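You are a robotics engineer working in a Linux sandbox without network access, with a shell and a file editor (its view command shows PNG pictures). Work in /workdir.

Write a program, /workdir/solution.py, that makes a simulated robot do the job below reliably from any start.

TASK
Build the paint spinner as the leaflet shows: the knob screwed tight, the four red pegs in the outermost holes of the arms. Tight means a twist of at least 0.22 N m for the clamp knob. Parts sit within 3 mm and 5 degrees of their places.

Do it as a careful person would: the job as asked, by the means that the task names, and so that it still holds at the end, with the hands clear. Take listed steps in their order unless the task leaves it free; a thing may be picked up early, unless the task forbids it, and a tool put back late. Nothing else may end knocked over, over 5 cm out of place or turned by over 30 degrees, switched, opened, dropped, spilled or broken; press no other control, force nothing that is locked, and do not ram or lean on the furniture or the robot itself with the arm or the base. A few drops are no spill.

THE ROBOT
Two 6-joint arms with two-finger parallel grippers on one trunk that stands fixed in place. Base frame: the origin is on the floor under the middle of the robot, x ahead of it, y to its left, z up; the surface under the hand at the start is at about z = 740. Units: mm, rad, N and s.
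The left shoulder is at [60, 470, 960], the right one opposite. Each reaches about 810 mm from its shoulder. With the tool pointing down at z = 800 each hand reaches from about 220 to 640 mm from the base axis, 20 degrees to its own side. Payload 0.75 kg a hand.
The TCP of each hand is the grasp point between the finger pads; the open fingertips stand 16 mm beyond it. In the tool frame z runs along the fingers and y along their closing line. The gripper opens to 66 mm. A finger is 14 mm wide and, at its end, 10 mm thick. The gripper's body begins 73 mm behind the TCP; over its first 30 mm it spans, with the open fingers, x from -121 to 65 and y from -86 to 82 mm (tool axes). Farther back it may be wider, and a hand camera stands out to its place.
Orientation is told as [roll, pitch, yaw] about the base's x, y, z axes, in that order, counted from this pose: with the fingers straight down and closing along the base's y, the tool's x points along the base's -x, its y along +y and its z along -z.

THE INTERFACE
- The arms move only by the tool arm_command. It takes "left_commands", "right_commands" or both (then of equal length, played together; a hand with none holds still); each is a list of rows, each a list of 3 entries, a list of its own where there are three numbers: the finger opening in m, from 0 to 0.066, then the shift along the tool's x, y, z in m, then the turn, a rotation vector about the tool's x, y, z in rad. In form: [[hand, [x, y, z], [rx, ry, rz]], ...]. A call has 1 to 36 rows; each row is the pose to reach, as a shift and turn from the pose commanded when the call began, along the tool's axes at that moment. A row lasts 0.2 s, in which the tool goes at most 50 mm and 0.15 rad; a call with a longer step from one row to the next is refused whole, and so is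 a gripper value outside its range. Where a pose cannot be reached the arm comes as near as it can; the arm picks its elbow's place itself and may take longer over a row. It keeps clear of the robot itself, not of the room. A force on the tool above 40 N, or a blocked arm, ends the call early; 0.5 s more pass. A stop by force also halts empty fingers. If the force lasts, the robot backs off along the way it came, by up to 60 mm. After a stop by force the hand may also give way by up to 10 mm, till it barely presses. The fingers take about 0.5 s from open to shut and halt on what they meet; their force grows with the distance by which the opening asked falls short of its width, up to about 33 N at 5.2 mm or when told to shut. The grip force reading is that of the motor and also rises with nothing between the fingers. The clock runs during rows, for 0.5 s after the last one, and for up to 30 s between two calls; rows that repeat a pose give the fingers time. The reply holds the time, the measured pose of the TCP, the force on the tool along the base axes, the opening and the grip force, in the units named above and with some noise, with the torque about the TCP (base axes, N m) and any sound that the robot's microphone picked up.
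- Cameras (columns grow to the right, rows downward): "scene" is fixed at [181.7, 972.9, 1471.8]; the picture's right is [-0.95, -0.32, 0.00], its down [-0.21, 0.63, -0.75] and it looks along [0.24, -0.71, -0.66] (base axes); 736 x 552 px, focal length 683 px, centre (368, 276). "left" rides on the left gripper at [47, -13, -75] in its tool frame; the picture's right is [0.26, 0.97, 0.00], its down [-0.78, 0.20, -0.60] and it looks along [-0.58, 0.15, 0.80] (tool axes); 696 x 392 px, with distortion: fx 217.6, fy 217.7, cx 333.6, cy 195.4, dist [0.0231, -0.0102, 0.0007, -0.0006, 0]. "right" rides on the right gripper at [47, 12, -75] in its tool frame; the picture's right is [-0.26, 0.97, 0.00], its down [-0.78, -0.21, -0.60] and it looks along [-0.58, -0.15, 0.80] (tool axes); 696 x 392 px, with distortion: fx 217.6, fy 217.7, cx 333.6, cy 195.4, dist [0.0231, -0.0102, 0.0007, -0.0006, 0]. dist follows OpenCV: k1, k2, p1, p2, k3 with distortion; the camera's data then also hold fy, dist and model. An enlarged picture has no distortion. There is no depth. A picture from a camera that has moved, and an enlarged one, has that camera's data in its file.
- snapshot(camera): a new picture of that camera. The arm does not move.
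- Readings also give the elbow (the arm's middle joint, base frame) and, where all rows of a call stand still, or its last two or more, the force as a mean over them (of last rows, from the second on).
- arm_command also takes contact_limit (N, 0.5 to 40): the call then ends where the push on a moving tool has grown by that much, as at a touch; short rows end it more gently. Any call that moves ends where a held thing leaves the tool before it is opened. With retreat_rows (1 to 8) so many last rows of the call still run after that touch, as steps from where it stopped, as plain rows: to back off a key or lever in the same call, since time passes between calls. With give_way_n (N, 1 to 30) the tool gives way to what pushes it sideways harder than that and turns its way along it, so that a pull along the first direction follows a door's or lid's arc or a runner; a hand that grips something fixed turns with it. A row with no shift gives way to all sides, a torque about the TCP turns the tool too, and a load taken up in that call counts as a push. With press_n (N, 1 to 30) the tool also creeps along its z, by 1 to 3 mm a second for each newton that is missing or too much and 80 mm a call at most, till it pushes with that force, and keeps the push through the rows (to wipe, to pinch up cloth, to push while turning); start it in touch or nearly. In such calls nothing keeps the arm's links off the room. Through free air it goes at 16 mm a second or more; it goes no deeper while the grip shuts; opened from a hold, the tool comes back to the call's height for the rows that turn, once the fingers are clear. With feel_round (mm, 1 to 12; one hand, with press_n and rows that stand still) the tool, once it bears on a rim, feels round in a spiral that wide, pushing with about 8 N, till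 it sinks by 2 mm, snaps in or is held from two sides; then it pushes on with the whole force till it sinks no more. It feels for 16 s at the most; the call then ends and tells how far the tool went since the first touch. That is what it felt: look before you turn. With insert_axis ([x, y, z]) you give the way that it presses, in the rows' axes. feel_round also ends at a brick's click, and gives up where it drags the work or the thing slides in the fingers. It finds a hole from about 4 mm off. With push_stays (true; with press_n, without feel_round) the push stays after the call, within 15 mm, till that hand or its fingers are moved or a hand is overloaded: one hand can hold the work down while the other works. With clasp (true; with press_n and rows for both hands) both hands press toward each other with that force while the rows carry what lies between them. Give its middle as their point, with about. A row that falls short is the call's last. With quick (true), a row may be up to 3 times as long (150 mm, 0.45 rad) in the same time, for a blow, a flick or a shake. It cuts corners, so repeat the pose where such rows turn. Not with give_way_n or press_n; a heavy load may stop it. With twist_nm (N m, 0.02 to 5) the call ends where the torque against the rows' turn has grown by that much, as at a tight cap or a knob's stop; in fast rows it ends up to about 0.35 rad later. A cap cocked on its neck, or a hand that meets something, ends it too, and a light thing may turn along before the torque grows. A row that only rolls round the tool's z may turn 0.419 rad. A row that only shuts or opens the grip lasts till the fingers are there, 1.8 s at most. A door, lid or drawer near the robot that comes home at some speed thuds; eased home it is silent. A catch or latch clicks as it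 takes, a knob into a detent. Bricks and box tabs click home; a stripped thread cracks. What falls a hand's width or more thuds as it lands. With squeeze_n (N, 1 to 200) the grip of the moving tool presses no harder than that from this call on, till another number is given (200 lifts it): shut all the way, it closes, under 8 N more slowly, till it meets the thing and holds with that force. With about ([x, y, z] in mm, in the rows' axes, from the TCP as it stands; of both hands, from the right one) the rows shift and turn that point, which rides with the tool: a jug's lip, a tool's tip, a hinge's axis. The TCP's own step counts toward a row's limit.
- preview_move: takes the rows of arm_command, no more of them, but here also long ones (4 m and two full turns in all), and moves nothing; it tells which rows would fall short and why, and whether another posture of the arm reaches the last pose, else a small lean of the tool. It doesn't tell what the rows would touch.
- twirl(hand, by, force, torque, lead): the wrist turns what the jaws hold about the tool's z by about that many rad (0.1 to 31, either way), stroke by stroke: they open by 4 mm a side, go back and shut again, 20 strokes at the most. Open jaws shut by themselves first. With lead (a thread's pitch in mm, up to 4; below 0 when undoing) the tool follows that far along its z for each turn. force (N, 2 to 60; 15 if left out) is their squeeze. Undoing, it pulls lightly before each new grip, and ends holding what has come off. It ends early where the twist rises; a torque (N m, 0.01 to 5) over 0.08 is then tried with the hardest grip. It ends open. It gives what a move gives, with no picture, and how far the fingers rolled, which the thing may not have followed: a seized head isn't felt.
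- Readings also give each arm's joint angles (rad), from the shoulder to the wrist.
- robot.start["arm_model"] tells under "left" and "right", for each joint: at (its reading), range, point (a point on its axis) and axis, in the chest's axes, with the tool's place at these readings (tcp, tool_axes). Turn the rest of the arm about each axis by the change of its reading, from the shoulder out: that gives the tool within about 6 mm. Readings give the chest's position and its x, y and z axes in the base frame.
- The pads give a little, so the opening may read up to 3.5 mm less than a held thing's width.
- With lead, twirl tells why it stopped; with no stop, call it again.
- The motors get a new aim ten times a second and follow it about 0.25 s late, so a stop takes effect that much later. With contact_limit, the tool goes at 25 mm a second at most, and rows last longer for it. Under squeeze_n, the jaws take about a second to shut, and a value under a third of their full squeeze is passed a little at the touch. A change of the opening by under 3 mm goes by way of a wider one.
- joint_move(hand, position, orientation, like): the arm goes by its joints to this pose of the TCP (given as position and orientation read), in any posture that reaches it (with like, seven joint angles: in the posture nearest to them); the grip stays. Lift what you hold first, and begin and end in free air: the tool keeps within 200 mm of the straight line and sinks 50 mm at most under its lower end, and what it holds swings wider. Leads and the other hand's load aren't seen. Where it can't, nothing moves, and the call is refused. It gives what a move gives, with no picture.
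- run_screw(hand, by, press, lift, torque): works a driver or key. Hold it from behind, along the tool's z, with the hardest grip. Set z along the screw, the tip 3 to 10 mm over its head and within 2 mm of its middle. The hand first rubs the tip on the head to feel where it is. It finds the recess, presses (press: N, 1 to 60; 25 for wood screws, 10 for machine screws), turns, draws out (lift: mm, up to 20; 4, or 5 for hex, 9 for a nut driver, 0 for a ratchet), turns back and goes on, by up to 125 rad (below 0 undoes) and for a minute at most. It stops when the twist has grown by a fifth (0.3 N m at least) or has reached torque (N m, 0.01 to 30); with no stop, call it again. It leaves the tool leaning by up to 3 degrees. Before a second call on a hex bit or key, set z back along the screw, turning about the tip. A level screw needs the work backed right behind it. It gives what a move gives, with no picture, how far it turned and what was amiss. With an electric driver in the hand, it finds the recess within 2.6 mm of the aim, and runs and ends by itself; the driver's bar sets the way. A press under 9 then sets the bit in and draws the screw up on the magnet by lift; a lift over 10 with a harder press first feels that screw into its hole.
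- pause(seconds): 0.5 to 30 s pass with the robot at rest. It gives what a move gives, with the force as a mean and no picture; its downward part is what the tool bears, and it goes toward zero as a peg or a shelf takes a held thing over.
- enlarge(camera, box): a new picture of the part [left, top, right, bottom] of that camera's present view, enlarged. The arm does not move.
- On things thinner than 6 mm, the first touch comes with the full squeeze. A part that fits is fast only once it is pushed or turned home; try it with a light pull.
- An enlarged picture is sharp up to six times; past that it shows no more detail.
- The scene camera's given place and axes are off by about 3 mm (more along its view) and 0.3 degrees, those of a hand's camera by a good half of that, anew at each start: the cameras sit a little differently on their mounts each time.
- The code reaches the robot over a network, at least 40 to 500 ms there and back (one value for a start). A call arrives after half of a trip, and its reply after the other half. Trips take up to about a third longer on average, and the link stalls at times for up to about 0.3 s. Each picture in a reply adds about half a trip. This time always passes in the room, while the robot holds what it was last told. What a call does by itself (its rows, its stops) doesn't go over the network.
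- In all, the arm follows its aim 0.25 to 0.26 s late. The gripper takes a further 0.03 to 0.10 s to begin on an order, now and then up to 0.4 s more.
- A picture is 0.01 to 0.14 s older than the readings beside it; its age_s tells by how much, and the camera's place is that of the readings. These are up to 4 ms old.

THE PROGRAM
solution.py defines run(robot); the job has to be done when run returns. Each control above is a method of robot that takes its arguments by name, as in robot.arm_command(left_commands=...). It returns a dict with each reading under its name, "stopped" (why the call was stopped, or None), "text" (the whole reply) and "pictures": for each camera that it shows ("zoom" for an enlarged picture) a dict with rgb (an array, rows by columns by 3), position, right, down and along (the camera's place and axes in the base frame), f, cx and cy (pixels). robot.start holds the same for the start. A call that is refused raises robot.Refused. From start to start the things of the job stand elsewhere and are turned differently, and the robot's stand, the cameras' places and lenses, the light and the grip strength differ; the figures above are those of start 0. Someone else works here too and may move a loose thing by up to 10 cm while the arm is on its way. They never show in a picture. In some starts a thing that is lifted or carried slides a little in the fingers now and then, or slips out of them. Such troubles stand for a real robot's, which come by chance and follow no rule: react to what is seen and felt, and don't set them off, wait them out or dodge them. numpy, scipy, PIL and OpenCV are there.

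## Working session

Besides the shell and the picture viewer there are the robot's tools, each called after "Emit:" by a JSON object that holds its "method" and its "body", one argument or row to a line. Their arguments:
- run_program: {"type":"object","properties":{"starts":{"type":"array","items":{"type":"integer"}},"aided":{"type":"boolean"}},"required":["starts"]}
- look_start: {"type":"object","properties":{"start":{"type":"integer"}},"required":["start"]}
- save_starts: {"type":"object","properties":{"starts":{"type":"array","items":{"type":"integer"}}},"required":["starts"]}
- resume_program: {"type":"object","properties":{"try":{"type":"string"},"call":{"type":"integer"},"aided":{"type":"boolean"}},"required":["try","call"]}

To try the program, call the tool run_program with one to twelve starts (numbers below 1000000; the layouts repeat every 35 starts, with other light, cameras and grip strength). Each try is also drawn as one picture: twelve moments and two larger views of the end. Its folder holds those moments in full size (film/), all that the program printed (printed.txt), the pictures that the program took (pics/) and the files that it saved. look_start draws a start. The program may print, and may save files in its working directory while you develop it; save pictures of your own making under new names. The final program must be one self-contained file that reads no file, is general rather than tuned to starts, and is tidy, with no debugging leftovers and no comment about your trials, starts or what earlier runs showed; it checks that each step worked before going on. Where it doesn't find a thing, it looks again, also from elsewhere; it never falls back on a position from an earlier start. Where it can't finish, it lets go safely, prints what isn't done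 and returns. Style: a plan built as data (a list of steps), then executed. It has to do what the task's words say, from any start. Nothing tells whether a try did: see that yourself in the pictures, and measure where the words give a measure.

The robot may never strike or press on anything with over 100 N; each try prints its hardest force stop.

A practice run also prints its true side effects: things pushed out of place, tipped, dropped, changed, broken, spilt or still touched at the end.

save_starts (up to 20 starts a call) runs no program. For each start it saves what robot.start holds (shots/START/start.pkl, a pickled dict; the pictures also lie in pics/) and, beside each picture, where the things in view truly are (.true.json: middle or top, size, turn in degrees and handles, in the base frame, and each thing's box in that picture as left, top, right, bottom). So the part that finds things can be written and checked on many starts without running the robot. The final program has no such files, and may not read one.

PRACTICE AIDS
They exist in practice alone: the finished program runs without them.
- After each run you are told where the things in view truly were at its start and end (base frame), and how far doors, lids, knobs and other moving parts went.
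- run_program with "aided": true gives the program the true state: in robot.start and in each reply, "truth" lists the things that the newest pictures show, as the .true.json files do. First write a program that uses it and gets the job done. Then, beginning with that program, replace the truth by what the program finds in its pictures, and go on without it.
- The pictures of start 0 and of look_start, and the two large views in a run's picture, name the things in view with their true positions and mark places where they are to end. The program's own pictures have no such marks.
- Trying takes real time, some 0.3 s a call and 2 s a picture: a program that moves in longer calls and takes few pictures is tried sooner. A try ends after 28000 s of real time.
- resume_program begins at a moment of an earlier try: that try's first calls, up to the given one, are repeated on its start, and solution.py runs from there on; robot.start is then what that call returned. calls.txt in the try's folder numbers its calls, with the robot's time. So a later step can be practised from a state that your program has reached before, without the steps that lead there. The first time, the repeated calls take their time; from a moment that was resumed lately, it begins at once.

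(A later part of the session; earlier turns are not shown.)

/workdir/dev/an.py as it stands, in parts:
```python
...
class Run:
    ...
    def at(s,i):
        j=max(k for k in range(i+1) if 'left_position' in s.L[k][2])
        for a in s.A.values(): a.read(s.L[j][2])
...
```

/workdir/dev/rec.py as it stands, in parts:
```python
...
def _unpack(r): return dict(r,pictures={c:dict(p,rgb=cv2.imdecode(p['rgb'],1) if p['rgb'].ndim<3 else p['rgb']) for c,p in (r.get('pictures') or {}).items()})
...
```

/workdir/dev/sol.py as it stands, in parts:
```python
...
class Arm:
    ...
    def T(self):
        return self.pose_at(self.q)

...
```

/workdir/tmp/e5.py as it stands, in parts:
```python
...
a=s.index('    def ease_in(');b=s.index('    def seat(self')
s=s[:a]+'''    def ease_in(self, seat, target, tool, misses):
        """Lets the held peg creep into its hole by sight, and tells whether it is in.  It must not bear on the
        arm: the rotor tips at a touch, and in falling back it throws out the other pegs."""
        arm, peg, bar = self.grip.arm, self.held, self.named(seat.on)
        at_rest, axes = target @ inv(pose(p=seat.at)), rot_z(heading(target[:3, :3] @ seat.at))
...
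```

```bash
cd /workdir; cat src/i_search.py src/g_fit.py; ls; ls runs 2>/dev/null | tail -30
```

```text
# ---------------------------------------------------------------- finding things

CELL = 1.5
BENCH = (215, -620, 810, 800)


def top_view(views, area, z, colour):
    """The views merged on a level grid: its points, their likeness to a colour, and the grain."""
    xs, ys = np.arange(area[0], area[2], CELL), np.arange(area[1], area[3], CELL)
    grid = np.dstack(np.broadcast_arrays(xs[:, None], ys, z)).astype(np.float32)
    total = np.zeros(grid.shape[:2] + (4,), np.float32)
    for view in views:
        window = np.s_[:, slice(*np.searchsorted(ys, view.eye[1] + np.array([-450, 450])))]
        if grid[window].shape[1] > 3:
            distance = view.distance(grid[window])
            weight = (view.shows(grid[window], 3) & view.sees(grid[window], 2) & (distance < 550)) * (300 / distance) ** 3
            flat = sample(view.rgb, view.project(grid[window])).astype(np.float32)
            layers = np.dstack([likeness(flat, view.brightness, colour), grain(flat), np.ones_like(weight)])
            total[window] += weight[..., None] * layers
    merged = total[..., :3] / (total[..., 3:] + 0.05)
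    return grid, merged[..., 0], cv2.GaussianBlur(merged[..., 1:], (0, 0), 0.8)


def candidates(views, name, area, count, floor=BOARD_Z, lying=False):
    """The likeliest poses of a thing that stands or lies on a floor, by its colour and its outline from above."""
    shape, kind = SHAPES[name], KINDS[name]
    rest, level = (on_its_side(name), shape.radius) if lying else (np.eye(4), kind.level)
    yaws = np.arange(0, kind.period, 0.085) if kind.period > 2 and name != "board" else [0.0]
    yaws = np.arange(24) * np.pi / 12 if lying else yaws
    grid, alike, field = top_view(views, area, floor + level, kind.colour)
    half = int(np.hypot(*apply(rest, shape.skin)[:, :2].T).max() / CELL) + 6
    span = CELL * np.arange(-half, half + 1)
    cut = np.stack(np.broadcast_arrays(span[:, None], span, level), -1).reshape(-1, 3)
    scores = []
    for yaw in yaws:
        distance = shape.distance(apply(inv(pose(rot_z(yaw)) @ rest), cut)).reshape(len(span), -1)
        body, around = 1.0 * (distance < 0), 1.0 * (abs(distance - 5) < 3)
        edge = grain(cv2.GaussianBlur(100 * body.astype(np.float32), (0, 0), 0.6)[..., None].repeat(3, 2), 30)
        kernels = [body / body.sum() - around / around.sum(), *np.moveaxis(edge / np.linalg.norm(edge, axis=2).sum(), 2, 0)]
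        scores.append(sum(cv2.filter2D(np.ascontiguousarray(layer), -1, np.float32(kernel), borderType=cv2.BORDER_CONSTANT)
                          for layer, kernel in zip((alike, field[..., 0], field[..., 1]), kernels)))
    best, found = np.max(scores, axis=0), []
    for _ in range(count):
        cell = np.unravel_index(best.argmax(), best.shape)
        T = upright(*grid[cell][:2], floor, yaws[np.argmax([score[cell] for score in scores])]) @ rest
        found.append((max(best[cell], 0.75 + 0.1 * best[cell]) if kind.shiny else best[cell], T))
        best[np.linalg.norm(grid - grid[cell], axis=2) < np.clip(2 * shape.radius, 24, 50)] = -1
    return found


def slanting_bars(views, name, area):
    """Poses of a bar that lies at any slant, from the space that has its colour in all views that show it."""
    axes = steps(area[0], area[2], 5), steps(area[1], area[3], 5), steps(TABLE_Z, 885, 5)
    grid = np.stack(np.meshgrid(*axes), -1).reshape(-1, len(axes[2]), 3).astype(np.float32)
    votes = 0
    for view in views:
        alike = sample(likeness(view.rgb, view.brightness, KINDS[name].colour), view.project(grid)) > 0.2
        votes = votes + view.shows(grid) * np.where(alike, 1, -9)
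    points = grid[votes >= 2].astype(float)
    if len(points) < 60:
        return []
    pairs = np.random.default_rng(0).choice(points, (300, 2))
    body = max((points[np.linalg.norm(np.cross(points - a, unit(b - a)), axis=1) < 14] for a, b in pairs if norm(b - a) > 30),
               key=len, default=points)
    middle = body.mean(0)
    along = np.linalg.svd(body - middle, full_matrices=False)[2][0]
    R = rot_z(heading(along)) @ rot_y(-np.arcsin(along[2]))
    low, high = np.percentile((body - middle) @ along, (1, 99))
    return [pose(R, middle + x * along - z * R[:, 2]) @ pose(rot((roll, 0, 0)))
            for x in ((low + high) / 2, low + 103, high - 103) for z in (6, 1) for roll in (0, -0.35, 0.35)]


def tipped(T, by=0.42):
    """A pose, and the same tipped over a little to each side."""
    return [T] + [shifted(T, 10 * by * UP) @ pose(rot(by * rot_z(k * np.pi / 4)[:, 0])) for k in range(8)]


# ---------------------------------------------------------------- fitting a shape to pictures

def outline(view, shape, T, others, spacing=4.0):
    """The edge points of a shape that a view can show (its own axes), their pixels and their normals there."""
    scale = view.scale(T[:3, 3])
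    points, along = shape.edges(apply(inv(T), view.eye), max(0.6, spacing / scale))
    places = apply(T, points)
    seen = view.shows(places, max(2.0, 0.7 * scale)) & view.sees(places, 0.5, others)
    pixels = view.project(places[seen])
    step = view.project(places[seen] + 0.1 * along[seen] @ T[:3, :3].T) - pixels
    return points[seen], pixels, step[:, ::-1] * (1, -1) / (np.linalg.norm(step, axis=1, keepdims=True) + 1e-9)


def shrunk(view, factor):
    """The picture, smoothed and made smaller by a whole factor."""
    image = view.rgb[:view.size[1] // factor * factor, :view.size[0] // factor * factor].astype(np.float32)
    return cv2.GaussianBlur(cv2.resize(image, None, fx=1 / factor, fy=1 / factor, interpolation=cv2.INTER_AREA), (0, 0), 0.7)


def sweep(views, shape, T, reach, turn, pivot, others):
    """The turn about the pivot's z, up to turn, and the level shift, up to reach, that fit the pictures best."""
    scales = [view.scale(T[:3, 3]) for view in views]
    pitch = max(1.0, 1.3 / max(scales), reach / 22)
    shifts = np.array(list(itertools.product(steps(-reach, reach, pitch), repeat=2)))
    factors = [max(1, int(scale * pitch / 1.5)) for scale in scales]
    grains = [cv2.GaussianBlur(grain(shrunk(v, k)), (0, 0), 1.0) for v, k in zip(views, factors)]
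    best = (-np.inf, T, np.zeros(3))
    lever = np.linalg.norm(apply(inv(pivot), shape.skin)[:, :2], axis=1).max()
    for yaw in steps(-turn, turn, 1.5 * pitch / lever):
        turned, score, count = T @ pivot @ pose(rot_z(yaw)) @ inv(pivot), np.zeros(len(shifts)), 0
        for view, factor, field in zip(views, factors, grains):
            points, pixels, normals = outline(view, shape, turned, others, 3.0 * factor)
            if len(points):
                moves = np.array([view.project(apply(turned, points) + d) - pixels for d in np.eye(3)[:2]])
                found = sample(field, (pixels + np.tensordot(shifts, moves, 1) + 0.5) / factor - 0.5)
                score += found[..., 0] @ (normals[:, 0] ** 2 - normals[:, 1] ** 2) + found[..., 1] @ (2 * normals.prod(1))
                count += len(points)
        score = score / (count + 10) - 0.02 * (shifts ** 2).sum(1) / reach ** 2
        if score.max() > best[0]:
            best = (score.max(), turned, np.r_[shifts[score.argmax()], 0])
    return best[1:]


def edge_offsets(image, pixels, normals, window):
    """How far along each normal the likeliest edge lies, and whether there is one."""
    along = np.arange(-window - 1, window + 1.01, 0.5)
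    lines = pixels[:, None] + along[None, :, None] * normals[:, None]
    profile = sum(sample(image, lines + k * normals[:, None, ::-1] * (1, -1)) for k in (-1, 0, 1)) / 3
    slope = np.linalg.norm(profile[:, 2:] - profile[:, :-2], axis=2)
    before, here, after = slope[:, :-2], slope[:, 1:-1], slope[:, 2:]
    merit = (here >= before) * (here > after) * (here > 3.5) * np.minimum(here, 25) ** 0.7
    merit = merit * np.exp(-0.5 * (along[2:-2] / (0.6 * window)) ** 2)
    pick = np.arange(len(pixels)), merit.argmax(1)
    bend = np.minimum(before[pick] - 2 * here[pick] + after[pick], -1e-6)
    return along[2:-2][pick[1]] + 0.25 * (before[pick] - after[pick]) / bend, merit.max(1) > 0


def fit(views, shape, guess, spread, others=(), reach=4.0, turn=0.0, pivot=np.eye(4)):
    """Fits a shape's edges to the views; gives its pose and the share of the edges that were found.

    spread tells how far the guess may be off, along and about the axes of pivot, a pose on the shape.
    All views but the last may be shifted a little as a whole, as a camera's place is not known exactly.
    """
    start, shift = sweep(views, shape, guess, reach, turn, pivot, others)
    T = shifted(start, shift)
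    scales = [view.scale(T[:3, 3]) for view in views]
    play = [0.3 * scale + 0.002 * view.focal[0] for view, scale in zip(views[:-1], scales)] + [0.01]
    stiffness = 1 / np.r_[spread, np.repeat(play, 2)] ** 2
    slips, support = np.zeros((len(views), 2)), 0.0
    for window in (2.5, 1.8, 1.2, 0.8, 0.6, 0.6):
        off = inv(start @ pivot) @ T @ pivot
        H, g = np.diag(stiffness), -stiffness * np.r_[off[:3, 3], rotvec(off), slips.ravel()]
        near = []
        for k, (view, scale) in enumerate(zip(views, scales)):
            factor = max(1, int(window * scale / 4))
            points, pixels, normals = outline(view, shape, T, others)
            if len(points) < 6:
                continue
            width = max(window * scale / factor, 1.2 + window / 2)
            miss, found = edge_offsets(shrunk(view, factor), (pixels + slips[k] + 0.5) / factor - 0.5, normals, width)
            miss = miss * factor
            J = np.zeros((len(points), len(g)))
            for j, x in enumerate(0.01 * np.eye(6)):
                J[:, j] = ((view.project(apply(nudged(T @ pivot, x) @ inv(pivot), points)) - pixels) * normals).sum(1) / 0.01
            J[:, 6 + 2 * k:8 + 2 * k] = normals
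            weight = found / (1 + (miss / (0.4 * width * factor)) ** 2) / max(0.4, 0.15 * scale) ** 2 * min(1, 40 / len(points))
            H, g = H + J.T @ (weight[:, None] * J), g + J.T @ (weight * miss)
            near.append(found & (abs(miss) < max(0.8, 0.35 * scale)))
        if sum(map(len, near)) < 15:
            return guess, 0.0
        x = np.linalg.solve(H, g)
        T, slips, support = nudged(T @ pivot, x) @ inv(pivot), slips + x[6:].reshape(-1, 2), np.concatenate(near).mean()
    return T, support
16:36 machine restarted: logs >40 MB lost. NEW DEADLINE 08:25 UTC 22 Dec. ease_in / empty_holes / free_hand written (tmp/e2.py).
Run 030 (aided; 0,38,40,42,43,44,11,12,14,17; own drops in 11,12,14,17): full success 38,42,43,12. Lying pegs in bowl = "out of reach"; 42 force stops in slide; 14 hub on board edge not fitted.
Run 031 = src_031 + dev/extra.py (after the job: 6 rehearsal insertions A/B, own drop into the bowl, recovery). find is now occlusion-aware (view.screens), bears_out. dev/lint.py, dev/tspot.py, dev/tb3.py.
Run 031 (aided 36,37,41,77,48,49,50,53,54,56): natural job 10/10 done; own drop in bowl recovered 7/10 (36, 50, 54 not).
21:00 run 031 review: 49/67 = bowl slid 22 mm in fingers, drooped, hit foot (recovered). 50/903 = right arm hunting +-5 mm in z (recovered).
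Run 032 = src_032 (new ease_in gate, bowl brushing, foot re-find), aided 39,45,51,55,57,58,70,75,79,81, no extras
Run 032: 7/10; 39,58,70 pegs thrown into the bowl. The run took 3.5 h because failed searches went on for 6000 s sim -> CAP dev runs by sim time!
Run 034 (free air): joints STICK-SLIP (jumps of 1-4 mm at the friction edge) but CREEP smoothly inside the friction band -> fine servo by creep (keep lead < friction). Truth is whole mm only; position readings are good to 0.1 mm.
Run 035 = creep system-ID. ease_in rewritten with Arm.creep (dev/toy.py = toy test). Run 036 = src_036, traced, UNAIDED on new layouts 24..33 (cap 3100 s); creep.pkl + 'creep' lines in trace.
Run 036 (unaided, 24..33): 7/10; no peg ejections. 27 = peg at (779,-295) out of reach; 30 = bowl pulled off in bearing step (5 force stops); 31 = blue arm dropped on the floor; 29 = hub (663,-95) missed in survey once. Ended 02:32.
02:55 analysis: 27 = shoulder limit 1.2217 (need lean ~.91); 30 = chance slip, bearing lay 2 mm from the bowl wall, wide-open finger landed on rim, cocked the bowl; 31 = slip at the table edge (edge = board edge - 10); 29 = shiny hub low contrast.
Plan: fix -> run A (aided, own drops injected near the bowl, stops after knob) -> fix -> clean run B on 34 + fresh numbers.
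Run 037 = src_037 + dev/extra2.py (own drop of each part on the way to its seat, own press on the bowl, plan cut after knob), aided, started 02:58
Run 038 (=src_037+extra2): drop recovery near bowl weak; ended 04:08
build.py
dev
pics
runs
shots
solution.py
src
start0
tmp
034_start39
034_start45
034_start51
034_start55
034_start58
035_start0
035_start39
035_start45
035_start51
035_start58
036_start24
036_start25
036_start26
036_start27
036_start28
036_start29
036_start30
036_start31
036_start32
036_start33
038_start1
038_start17
038_start20
038_start26
038_start27
038_start29
038_start3
038_start30
038_start31
038_start8
```

```bash
cd /workdir; cat dev/tr.sh; for s in 1 3 17 31; do echo == $s; cat runs/038_start$s/printed.txt | cut -c1-150 | head -40; done
```

```text
#!/bin/bash
# tr.sh RUN a b : trace lines with call numbers a..b, repeated fits folded
awk -v a=$2 -v b=$3 '$1>=a && $1<=b' /workdir/runs/$1/trace.txt | cut -c1-170 | awk '{k=$1" "$4; if($3=="fit"){ if(k==p) next; p=k}; $2=""; print}' | sed 's/\[ /[/g'
== 1
stand the foot within reach: the left hand was stopped: stopped in row 3 (left hand): the held thing left the tool; the commanded pose is now the meas
put the bearing on the spindle: own drop
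put the hub on the bearing: the left hand was stopped: stopped in row 11 (left hand): the held thing left the tool; the commanded pose is now the meas
lay the blue arm on the hub: own drop
lay the blue arm on the hub: the hub is not seen
lay the orange arm across it: own drop
lay the orange arm across it: the orange arm does not go on
lay the orange arm across it: the orange arm does not go on
lay the orange arm across it: it takes too long
lay the orange arm across it: it takes too long
lay the orange arm across it: it takes too long
lay the orange arm across it: it takes too long
lay the orange arm across it: it takes too long
not done: lay the orange arm across it; set the knob on the stud; take the hands away
== 3
put the bearing on the spindle: own drop
put the hub on the bearing: own drop
put the hub on the bearing: something has been moved
lay the blue arm on the hub: own drop
lay the blue arm on the hub: the hub is not seen
lay the blue arm on the hub: the bowl is cocked on the foot
lay the blue arm on the hub: the bowl is cocked on the foot
lay the orange arm across it: own drop
lay the orange arm across it: it takes too long
lay the orange arm across it: it takes too long
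lay the orange arm across it: it takes too long
lay the orange arm across it: it takes too long
lay the orange arm across it: it takes too long
lay the orange arm across it: it takes too long
lay the orange arm across it: it takes too long
not done: lay the orange arm across it; set the knob on the stud; take the hands away
== 17
put the bearing on the spindle: own drop
put the bearing on the spindle: something has been moved
put the bearing on the spindle: the peg cannot be put aside
put the bearing on the spindle: the peg cannot be put aside
put the bearing on the spindle: the peg cannot be put aside
put the bearing on the spindle: the peg cannot be put aside
put the bearing on the spindle: the peg cannot be put aside
put the bearing on the spindle: the peg cannot be put aside
not done: put the bearing on the spindle; put the hub on the bearing; lay the blue arm on the hub; lay the orange arm across it; set the knob on the s
== 31
put the bearing on the spindle: own drop
put the hub on the bearing: own drop
lay the blue arm on the hub: own drop
lay the orange arm across it: own drop
lay the orange arm across it: the blue arm is not seen
lay the orange arm across it: the orange arm does not go on
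lay the orange arm across it: the blue arm is not seen
lay the orange arm across it: the blue arm is not seen
lay the orange arm across it: the blue arm is not seen
lay the orange arm across it: the blue arm is not seen
lay the orange arm across it: the left hand was stopped: stopped in row 10 (left hand): the held thing left the tool; the commanded pose is now the me
not done: lay the orange arm across it; set the knob on the stud; take the hands away
```

```bash
cd /workdir; cat dev/an.py dev/mont.py dev/trace.py dev/rec.py dev/extra.py build.py | head -220
```

```text
import sys;sys.path.insert(0,'/workdir/dev')
from sol import *
import pickle,os,time,glob
from tfit import draw,sheet
np.set_printoptions(precision=1,suppress=True,linewidth=200)
class R:pass
exec(open('/workdir/dev/rec.py').read())
class Run:
    def __init__(s,name):
        s.dir=d=glob.glob(f'/workdir/runs/{name}')[0];s.L=list(_read(d+'/log.pkl'));s.F=pickle.load(open(d+'/fits.pkl','rb')) if os.path.exists(d+'/fits.pkl') else []
        r=R();r.start=_unpack(s.L[0][2]);s.B=Builder(r);s.A={a.side:a for a in s.B.arms}
        if not os.path.exists(d+'/calib.pkl'):
            V=[s.view(i) for i in range(1,38) if s.L[i][0]=='snapshot'][:16];calibrate(s.B.arms,V);pickle.dump([(a.offsets,a.flex,a.mount) for a in s.B.arms],open(d+'/calib.pkl','wb'))
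        for a,c in zip(s.B.arms,pickle.load(open(d+'/calib.pkl','rb'))): a.offsets,a.flex,a.mount=c
    def at(s,i):
        j=max(k for k in range(i+1) if 'left_position' in s.L[k][2])
        for a in s.A.values(): a.read(s.L[j][2])
    def view(s,i):
        s.at(i);n,k,r=s.L[i];return View(list(_unpack(r)['pictures'].values())[0],s.A[k['camera']])
    def truth(s,i,name,at):
        t=[t for t in s.L[i][2].get('truth',[]) if name.split()[0] in t['name'] and ('holder' in t['name'])==(name=='holder') and ('board' in t['name'])==(name=='board')]
        return min(t,key=lambda t:norm(np.array(t['centre'])-at)) if t else None
    def fits(s,a,b,names=None,least=0):
        for n,name,g,T,q,v in s.F:
            if a<=n<=b and name in KINDS and (not names or name in names) and q>=least:
                c=apply(T,(0,0,SHAPES[name].skin[:,2].max()/2));t=s.truth(n,name,c)
                print(n,name,'%.2f'%q,'d',T[:3,3]-g[:3,3],'tilt %.1f'%np.degrees(angle(T[:3,2],UP)),*(['err',c-t['centre'],'t',t['tilt']] if t else []),len(v))
    def pic(s,i,name=None,k=-1,which=3,size=(696,392)):
        f=[x for x in s.F if x[0]==i and (name is None or x[1]==name)];f=[f[k]] if name else list({x[1]:x for x in sorted(f,key=lambda x:x[4])}.values())
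        im=draw(s.view(i),[(SHAPES[x[1]],x[which],()) for x in f],size);cv2.putText(im,str(i),(4,16),0,.55,(0,255,255),2);return im
from an import *
import an
from an import _unpack
r=Run(sys.argv[1]);ims=[]
for i in map(int,sys.argv[2:]):
    while not r.L[i][2].get("pictures"): i+=1
    p=list(_unpack(r.L[i][2])['pictures'].values())[0];im=cv2.resize(p['rgb'][...,::-1],(520,293),interpolation=cv2.INTER_AREA).copy();cv2.putText(im,str(i),(4,16),0,.55,(0,255,255),2);ims.append(im)
while len(ims)%3: ims.append(ims[0]*0)
cv2.imwrite('/workdir/tmp/a.png',np.vstack([np.hstack(ims[i:i+3]) for i in range(0,len(ims),3)]))


# ---- dev tracing
np.set_printoptions(precision=1,suppress=True,linewidth=200)
_T0=_time.time();_depth=[0];_R=[None];_FITS=[]
def _show(x):
    if isinstance(x,Thing): return '%s%s'%(x.name,x.at.round())
    if isinstance(x,Reach): return '%s%d/%.2f(%.1f)@%s'%(x.grip.arm.side[0],x.grip.along,x.grip.lean,x.cost,x.T[:2,3].round()) if x.grip else 'NONE'
    if isinstance(x,Seat): return x.part+str(x.at)
    if isinstance(x,(float,np.floating)): return '%.2f'%x
    if isinstance(x,(bool,np.bool_,int)): return str(x)
    return ''
_OUT=[]
def _log(*a):
    if not _OUT: _OUT.append(open('trace.txt','w'))
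    print('%4d %4.0f'%(_R[0].n,_R[0].t),' '*_depth[0],*a,file=_OUT[0],flush=True)
def _wrap(cls,name,after=None):
    f=getattr(cls,name)
    def g(self,*a,**k):
        if not after: _log(name,*[s for s in map(_show,a) if s])
        _depth[0]+=1
        try: r=f(self,*a,**k)
        except Trouble as e:
            if not getattr(e,'told',0): e.told=1;_log('TROUBLE',e)
            raise
        finally: _depth[0]-=1
        if after: _log(name,after(self,r,*a))
        return r
    setattr(cls,name,g)
def _truth(name,at):
    name=name.replace('spindle','foot').replace('collar','bowl');t=[t for t in (_R[0].truth or []) if name.split()[0] in t['name'] and ('holder' in t['name'])==(name=='holder')]
    if not t: return None
    return min(t,key=lambda t:norm(np.array(t['centre'][:2])-at[:2]))
def _err(name,T):
    t=_truth(name,T[:3,3])
    if not t or name in('board','leaflet'): return ''
    c=apply(T,(0,0,SHAPES[name.replace('collar','bowl')].skin[:,2].max()/2))
    return 'err%s t%.0f'%(c-t['centre'],t['tilt'])
_fit=fit
def fit(views,shape,guess,*a,**k):
    T,s=_fit(views,shape,guess,*a,**k);name=([n for n in SHAPES if SHAPES[n] is shape] or ['?'])[0]
    _FITS.append((_R[0].n,name,guess,T,s,[getattr(v,'n',0) for v in views]))
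    if _VERB[0] and name!='?': _log('  fit',name,'%.2f'%s,'d',T[:3,3]-guess[:3,3],'tilt %.1f'%np.degrees(angle(T[:3,2],UP)),_err(name,T))
    return T,s
_VERB=[0];_vinit=View.__init__
def _vi(self,*a): _vinit(self,*a);self.n=_R[0].n
View.__init__=_vi
for _n in('find','take','stand','seat','put_aside','slide','fit_part','tighten','make_room','look_at_rotor','check_seated','screw','line_up','empty_holes','free_hand','ease_in','lookout','push_rotor'): _wrap(Builder,_n)
def _surveyed(s,r):
    _VERB[0]=1;_pk.dump([(a.offsets,a.flex,a.mount) for a in s.arms],open('calib.pkl','wb'))
    return 'cpu %.0f '%_time.process_time()+' '.join(map(_show,s.things))
_wrap(Builder,'survey',_surveyed)
_sits=sits
def sits(T,target):
    r=_sits(T,target);_log('sits',r,(inv(target)@T)[:3,3],'tilt %.1f'%np.degrees(angle(T[:3,2],target[:3,2])));return r
_wrap(Builder,'lower',lambda s,r,tool,*a:'off %s F %s w %.1f'%(s.grip.arm.T[:3,3]-tool[:3,3],s.grip.arm.force,s.grip.arm.width))
_wrap(Builder,'roll',lambda s,r,by,*a:'%.2f of %.2f M %s z %.1f %s'%(r,by,s.worker.reply[s.worker.side+'_moment'][2],s.worker.T[2,3],(s.worker.stopped or '')[:20]))
_wrap(Builder,'seen_on',lambda s,r,seat,thing,view,target:'%s colour %.2f'%(r,view.redness(target)))
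_move=Arm.move
def _mv(self,goal,speed=30.0,free=True):
    T0=self.T;_move(self,goal,speed,free)
    if speed==1.5: _log('   step',goal[:3,3]-T0[:3,3],'went',self.T[:3,3]-T0[:3,3],'w %.1f'%self.width)
Arm.move=_mv
PLAN=[(t,getattr(Builder,f.__name__),*a) for t,f,*a in PLAN]
_run=run
def run(robot):
    _R[0]=robot=Recorder(robot)
    try: _run(robot)
    except Exception: print(_tb.format_exc()[-900:]);_log(_tb.format_exc())
    finally: _log('END cpu %.0f real %.0f rss %d'%(_time.process_time(),_time.time()-_T0,__import__('resource').getrusage(0).ru_maxrss/1000));robot.save();_pk.dump(_FITS,open('fits.pkl','wb'))


# ---- dev recorder; REPLAY=(folder, n) repeats the first n replies of that try (use with resume_program call=n)
import pickle as _pk, traceback as _tb, time as _time, os as _os
REPLAY=None
def _pack(r): return dict(r,pictures={c:dict(p,rgb=cv2.imencode('.png',p['rgb'],[cv2.IMWRITE_PNG_COMPRESSION,1])[1]) for c,p in (r.get('pictures') or {}).items()})
def _unpack(r): return dict(r,pictures={c:dict(p,rgb=cv2.imdecode(p['rgb'],1) if p['rgb'].ndim<3 else p['rgb']) for c,p in (r.get('pictures') or {}).items()})
def _read(path):
    for p in [path]+[path+str(k) for k in range(1,40)]:
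        if not _os.path.exists(p): return
        f=open(p,'rb')
        while True:
            try: x=_pk.load(f)
            except EOFError: break
            yield from (x if isinstance(x,list) else [x])
class Recorder:
    def __init__(s,robot):
        s.r=robot;s.Refused=robot.Refused;s.warned=False;s.start=robot.start;s.upto=0;s.part=0;s.t=0
        if REPLAY: s.old=_read(f'/workdir/runs/{REPLAY[0]}/log.pkl');s.upto=REPLAY[1];s.start=_unpack(next(s.old)[2])
        s.f=open('log.pkl','wb');_pk.dump(('start',{},_pack(s.start)),s.f);s.n=0;s.truth=s.start.get('truth')
    def __getattr__(s,name):
        def call(**kw):
            if s.n<s.upto:
                n,k,r=next(s.old);r=_unpack(r)
                if (n!=name or sorted(k)!=sorted(kw)) and not s.warned: s.warned=True;print('REPLAY MISMATCH at',s.n+1,n,name)
                for key in kw:
                    if key.endswith('_commands') and key in k: kw[key][:]=k[key]
                kw=k
            else: r=getattr(s.r,name)(**kw)
            s.n+=1;_pk.dump((name,kw,_pack(r)),s.f);s.t=r.get('time_s',s.t)
            if s.f.tell()>30e6: s.f.close();s.part+=1;s.f=open('log.pkl%d'%s.part,'wb')
            if r.get('truth'): s.truth=r['truth']
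            return r
        return call
    def save(s): s.f.close()


# ---- dev: time cap and creep log
ALLOWANCE=3100.0
import sys as _sys
_creep=Arm.creep;_CR=[]
def _cr(self,shift,axes):
    L=_sys._getframe(1).f_locals;T0=self.T;_creep(self,shift,axes);went=(self.T[:3,3]-T0[:3,3])@axes
    bl=[t['tilt'] for t in (_R[0].truth or []) if 'blue' in t['name']]
    _log('   creep off %5.2f %5.2f %5.2f dip %5.2f'%(*L['off'],L['dip']),'want %5.2f %5.2f %5.2f'%tuple(shift),'went %5.2f %5.2f %5.2f'%tuple(went),'w %.1f'%self.width,'CLEAR'*int(L['clear']),'TOUCH'*L['touches'],'BACK'*int(L['backing']),*bl)
    _CR.append((_R[0].n,L['look'],L['off'],L['dip'],shift,went,axes,self.q,self.lead,L['touches'],L['backing'],L['clear']));_pk.dump(_CR,open('creep.pkl','wb'))
Arm.creep=_cr
#!/usr/bin/env python3
"""build.py [dev files...]: concatenates src/*.py (+ dev files) into solution.py; also writes dev/sol.py (src only) for imports"""
import sys,glob
s=''.join(open(f).read() for f in sorted(glob.glob('/workdir/src/*.py')))
open('/workdir/dev/sol.py','w').write(s)
open('/workdir/solution.py','w').write(s+''.join('\n'+open(f).read() for f in sys.argv[1:]))
compile(open('/workdir/solution.py').read(),'solution.py','exec')
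```

```bash
cd /workdir; for s in 1 3; do echo == $s; n=$(grep "hub is not seen" runs/038_start$s/trace.txt | head -1 | awk '{print $1}'); dev/tr.sh 038_start$s $((n-6)) $((n+1)) | tail -14; done; echo == 31; n=$(grep "blue arm is not seen" runs/038_start31/trace.txt | head -1 | awk '{print $1}'); dev/tr.sh 038_start31 $((n-6)) $((n+1)) | tail; echo == 17;  n=$(grep "cannot be put aside" runs/038_start17/trace.txt | head -1 | awk '{print $1}'); dev/tr.sh 038_start17 $((n-12)) $((n+1)) | tail -24
```

```text
== 1
394  seat blue arm(0, 0, 30) l55/0.15(1.3)@[456. 182.]
394  line_up blue arm(0, 0, 30)
396  fit hub 0.00 d [0. 0. 0.] tilt 0.0 err[3.5 0.8 0. ] t0
396  TROUBLE the hub is not seen
396  free_hand
== 3
597  lower off [1.6 -1.1 2.5] F [1.3 -1.9 5.7] w 19.7
598  fit blue arm 0.48 d [0.1 1. 7.2] tilt 3.8 err[-2.8 8.5 -10.3] t20
598  fit hub 0.25 d [-0.7 0.4 -1.6] tilt 0.5 err[6. 1.5 -1.6] t0
598  sits False [2.5 0.1 16.4] tilt 13.2
599  line_up blue arm(0, 0, 30)
601  fit hub 0.00 d [0. 0. 0.] tilt 0.0 err[6.8 0.3 0. ] t0
601  TROUBLE the hub is not seen
601  free_hand
== 31
580  seat orange arm(0, 0, 0) l80/-0.15(2.6)@[333. 281.]
580  line_up orange arm(0, 0, 0)
582  fit blue arm 0.00 d [0. 0. 0.] tilt 0.0 err[-4.3 1.9 0. ] t0
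582  TROUBLE the blue arm is not seen
582  free_hand
== 17
210  fit bearing 0.96 d [0.2 -0.5 0.6] tilt 0.0 err[1.2 1. 0.4] t0
210  lookout
214  fit bearing 0.28 d [7.9 -7.8 -0.1] tilt 4.2 err[8.9 19.7 124.7] t0
214  AFTER find bearing [438.8 156. 747.5] tilt 0 TRUE {'centre': [438.0, 155.0, 751.0], 'yaw': -7.0, 'tilt': 0}
214  sits False [107. -98.5 -34.5] tilt 0.2
214  put_aside peg[473. 181. 745.] 0
214  take peg[473. 181. 745.] l0/-0.30(0.2)@[473. 181.]
218  fit bearing 1.00 d [-0.1 0.7 1.3] tilt 0.0 err[0.7 1.7 2.7] t0
218  fit peg 0.70 d [1. -0. -2.9] tilt 1.1 err[2.3 2.1 -1.3] t0
218  TROUBLE something has been moved
218  free_hand
218  lookout
222  fit bowl 1.00 d [-0.2 -1.3 0.2] tilt 1.2 err[-1.2 0.9 0.2] t0
222  AFTER level bowl [331.8 254.5 768. ] tilt 0 TRUE {'centre': [332.0, 252.0, 810.0], 'yaw': 113.0, 'tilt': 0}
222  fit_part bearing(0, 0, 36)
222  sits False [107. -98.5 -34.5] tilt 0.2
222  put_aside peg[440. 158. 744.] 0
222  put_aside bearing[439. 156. 748.] 1
222  put_aside peg[440. 158. 744.] 2
222  TROUBLE the peg cannot be put aside
222  free_hand
222  lookout
```

```bash
cd /workdir/dev; cat > /workdir/tmp/q.py <<'E'
from an import *
from an import _unpack
ims=[]
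for run,calls in (('038_start1',[396]),('038_start3',[601]),('038_start31',[582]),('038_start17',[218])):
    r=Run(run)
    for i in calls:
        print(run,i,r.L[i][0],r.L[i][1]); print('   prev',r.L[i-1][0],r.L[i-1][2]['text'][:200].replace('\n',' '))
        r.at(i); a=r.A[r.L[i][1]['camera']]; print('   T',a.T[:3,3],a.q)
        p=list(_unpack(r.L[i][2])['pictures'].values())[0];im=cv2.resize(p['rgb'][...,::-1],(696,392),interpolation=cv2.INTER_AREA).copy();cv2.putText(im,f'{run} {i}',(4,16),0,.55,(0,255,255),2);ims.append(im)
        print('   ',[(t['name'][:10],t['centre'],t['tilt']) for t in r.L[i][2]['truth'] if 'board' not in t['name']])
cv2.imwrite('/workdir/tmp/a.png',np.vstack([np.hstack(ims[i:i+2]) for i in range(0,len(ims),2)]))
E
PYTHONPATH=. python /workdir/tmp/q.py
```

```text
Traceback (most recent call last):
  File "/workdir/tmp/q.py", line 1, in <module>
    from an import *
  File "/workdir/dev/an.py", line 2, in <module>
    from sol import *
  File "/workdir/dev/sol.py", line 13, in <module>
    import cv2
ModuleNotFoundError: No module named 'cv2'
```

View /workdir/tmp/a.png

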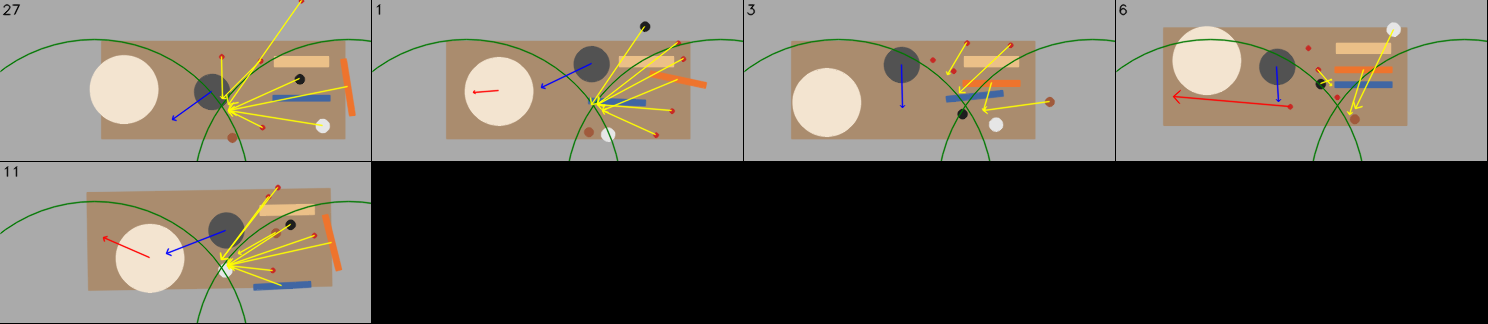

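```bash
cd /workdir/dev; cp /workdir/tmp/q.py q.py; python q.py
```

```text
038_start1 396 enlarge {'camera': 'left', 'box': [197, 0, 394, 110]}
   prev arm_command time_s: 740.4 left_position: [527.0, 208.3, 903.7] left_orientation: [0.024, -0.148, -0.19] left_contact_force: [5.2, -2.9, -2.1] left_mean force: [6.44, -4.05, -1.73] left_moment: [-0.01, -0.1, -0.01
   T [529.9 207.1 905. ] [-0.5  0.6  1.2  0.1  1.2 -0.4]Traceback (most recent call last):
  File "/workdir/dev/q.py", line 10, in <module>
    print('   ',[(t['name'][:10],t['centre'],t['tilt']) for t in r.L[i][2]['truth'] if 'board' not in t['name']])
                                             ~^^^^^^^^
KeyError: 'tilt'
```

View /workdir/tmp/a.png

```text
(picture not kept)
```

```bash
cd /workdir/dev; sed -i "s/t\['tilt'\]/t.get('tilt')/" q.py; python q.py 2>&1 | cut -c1-330
```

```text
038_start1 396 enlarge {'camera': 'left', 'box': [197, 0, 394, 110]}
   prev arm_command time_s: 740.4 left_position: [527.0, 208.3, 903.7] left_orientation: [0.024, -0.148, -0.19] left_contact_force: [5.2, -2.9, -2.1] left_mean force: [6.44, -4.05, -1.73] left_moment: [-0.01, -0.1, -0.01
   T [529.9 207.1 905. ] [-0.5  0.6  1.2  0.1  1.2 -0.4]
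    [('spinner fo', [453.0, 182.0, 777.0], 0), ('splash bow', [453.0, 182.0, 810.0], 0), ('ball beari', [453.0, 181.0, 787.0], 0), ('spinner hu', [453.0, 181.0, 812.0], 0), ('blue spinn', [470.0, 218.0, 892.0], 179), ('orange spi', [487.0, -311.0, 752.0], 0), ('carrier pe', [370.0, -289.0, 766.0], 0), ('carrier pe', [621.0, -312
038_start3 601 enlarge {'camera': 'left', 'box': [193, 0, 413, 124]}
   prev arm_command time_s: 1089.6 left_position: [455.9, 201.0, 899.0] left_orientation: [-0.04, -0.248, -0.623] left_contact_force: [-6.2, 3.0, -0.3] left_mean force: [-5.91, 3.67, -0.98] left_moment: [-0.08, -0.15, 0.
   T [456.7 204.8 899.2] [-0.6  0.4  1.7 -0.1  0.9  0.1]
    [('spinner fo', [375.0, 217.0, 777.0], 0), ('splash bow', [375.0, 217.0, 810.0], 0), ('ball beari', [375.0, 217.0, 787.0], 0), ('spinner hu', [375.0, 218.0, 812.0], 0), ('blue spinn', [416.0, 235.0, 907.0], 21), ('orange spi', [473.0, -95.0, 752.0], 0), ('carrier pe', [518.0, 45.0, 766.0], 0), ('carrier pe', [527.0, 370.0, 7
038_start31 582 enlarge {'camera': 'left', 'box': [215, 0, 405, 107]}
   prev arm_command time_s: 957.5 left_position: [370.9, 383.7, 891.6] left_orientation: [-0.019, 0.134, 0.95] left_contact_force: [6.3, -1.1, -2.3] left_mean force: [5.82, -0.94, -1.78] left_moment: [0.08, 0.1, -0.07] l
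   T [364.2 387.  891.9] [-0.2  0.1  2.1 -0.2  1.  -1.1]
    [('spinner fo', [337.0, 280.0, 777.0], 0), ('splash bow', [337.0, 280.0, 810.0], 0), ('ball beari', [337.0, 280.0, 787.0], 0), ('spinner hu', [337.0, 280.0, 812.0], 0), ('blue spinn', [337.0, 279.0, 822.0], 0), ('orange spi', [319.0, 317.0, 881.0], 179), ('carrier pe', [589.0, 227.0, 766.0], 0), ('carrier pe', [500.0, 193.0,
038_start17 218 snapshot {'camera': 'left'}
   prev arm_command time_s: 366.4 left_position: [474.4, 181.9, 838.6] left_orientation: [0.003, 0.298, -0.083] left_contact_force: [-1.8, 0.6, 0.7] left_mean force: [-0.77, 0.53, 1.08] left_moment: [-0.03, 0.02, 0.01] l
   T [474.3 184.8 843.1] [-0.6  0.9  1.  -0.1  1.6 -0.5]
    [('spinner fo', [332.0, 253.0, 777.0], 0), ('splash bow', [332.0, 252.0, 810.0], 0), ('ball beari', [438.0, 155.0, 751.0], 0), ('spinner hu', [559.0, 478.0, 772.0], 0), ('blue spinn', [405.0, -47.0, 752.0], 0), ('orange spi', [669.0, -140.0, 746.0], 0), ('carrier pe', [515.0, 201.0, 754.0], 90), ('carrier pe', [534.0, 175.0,
```

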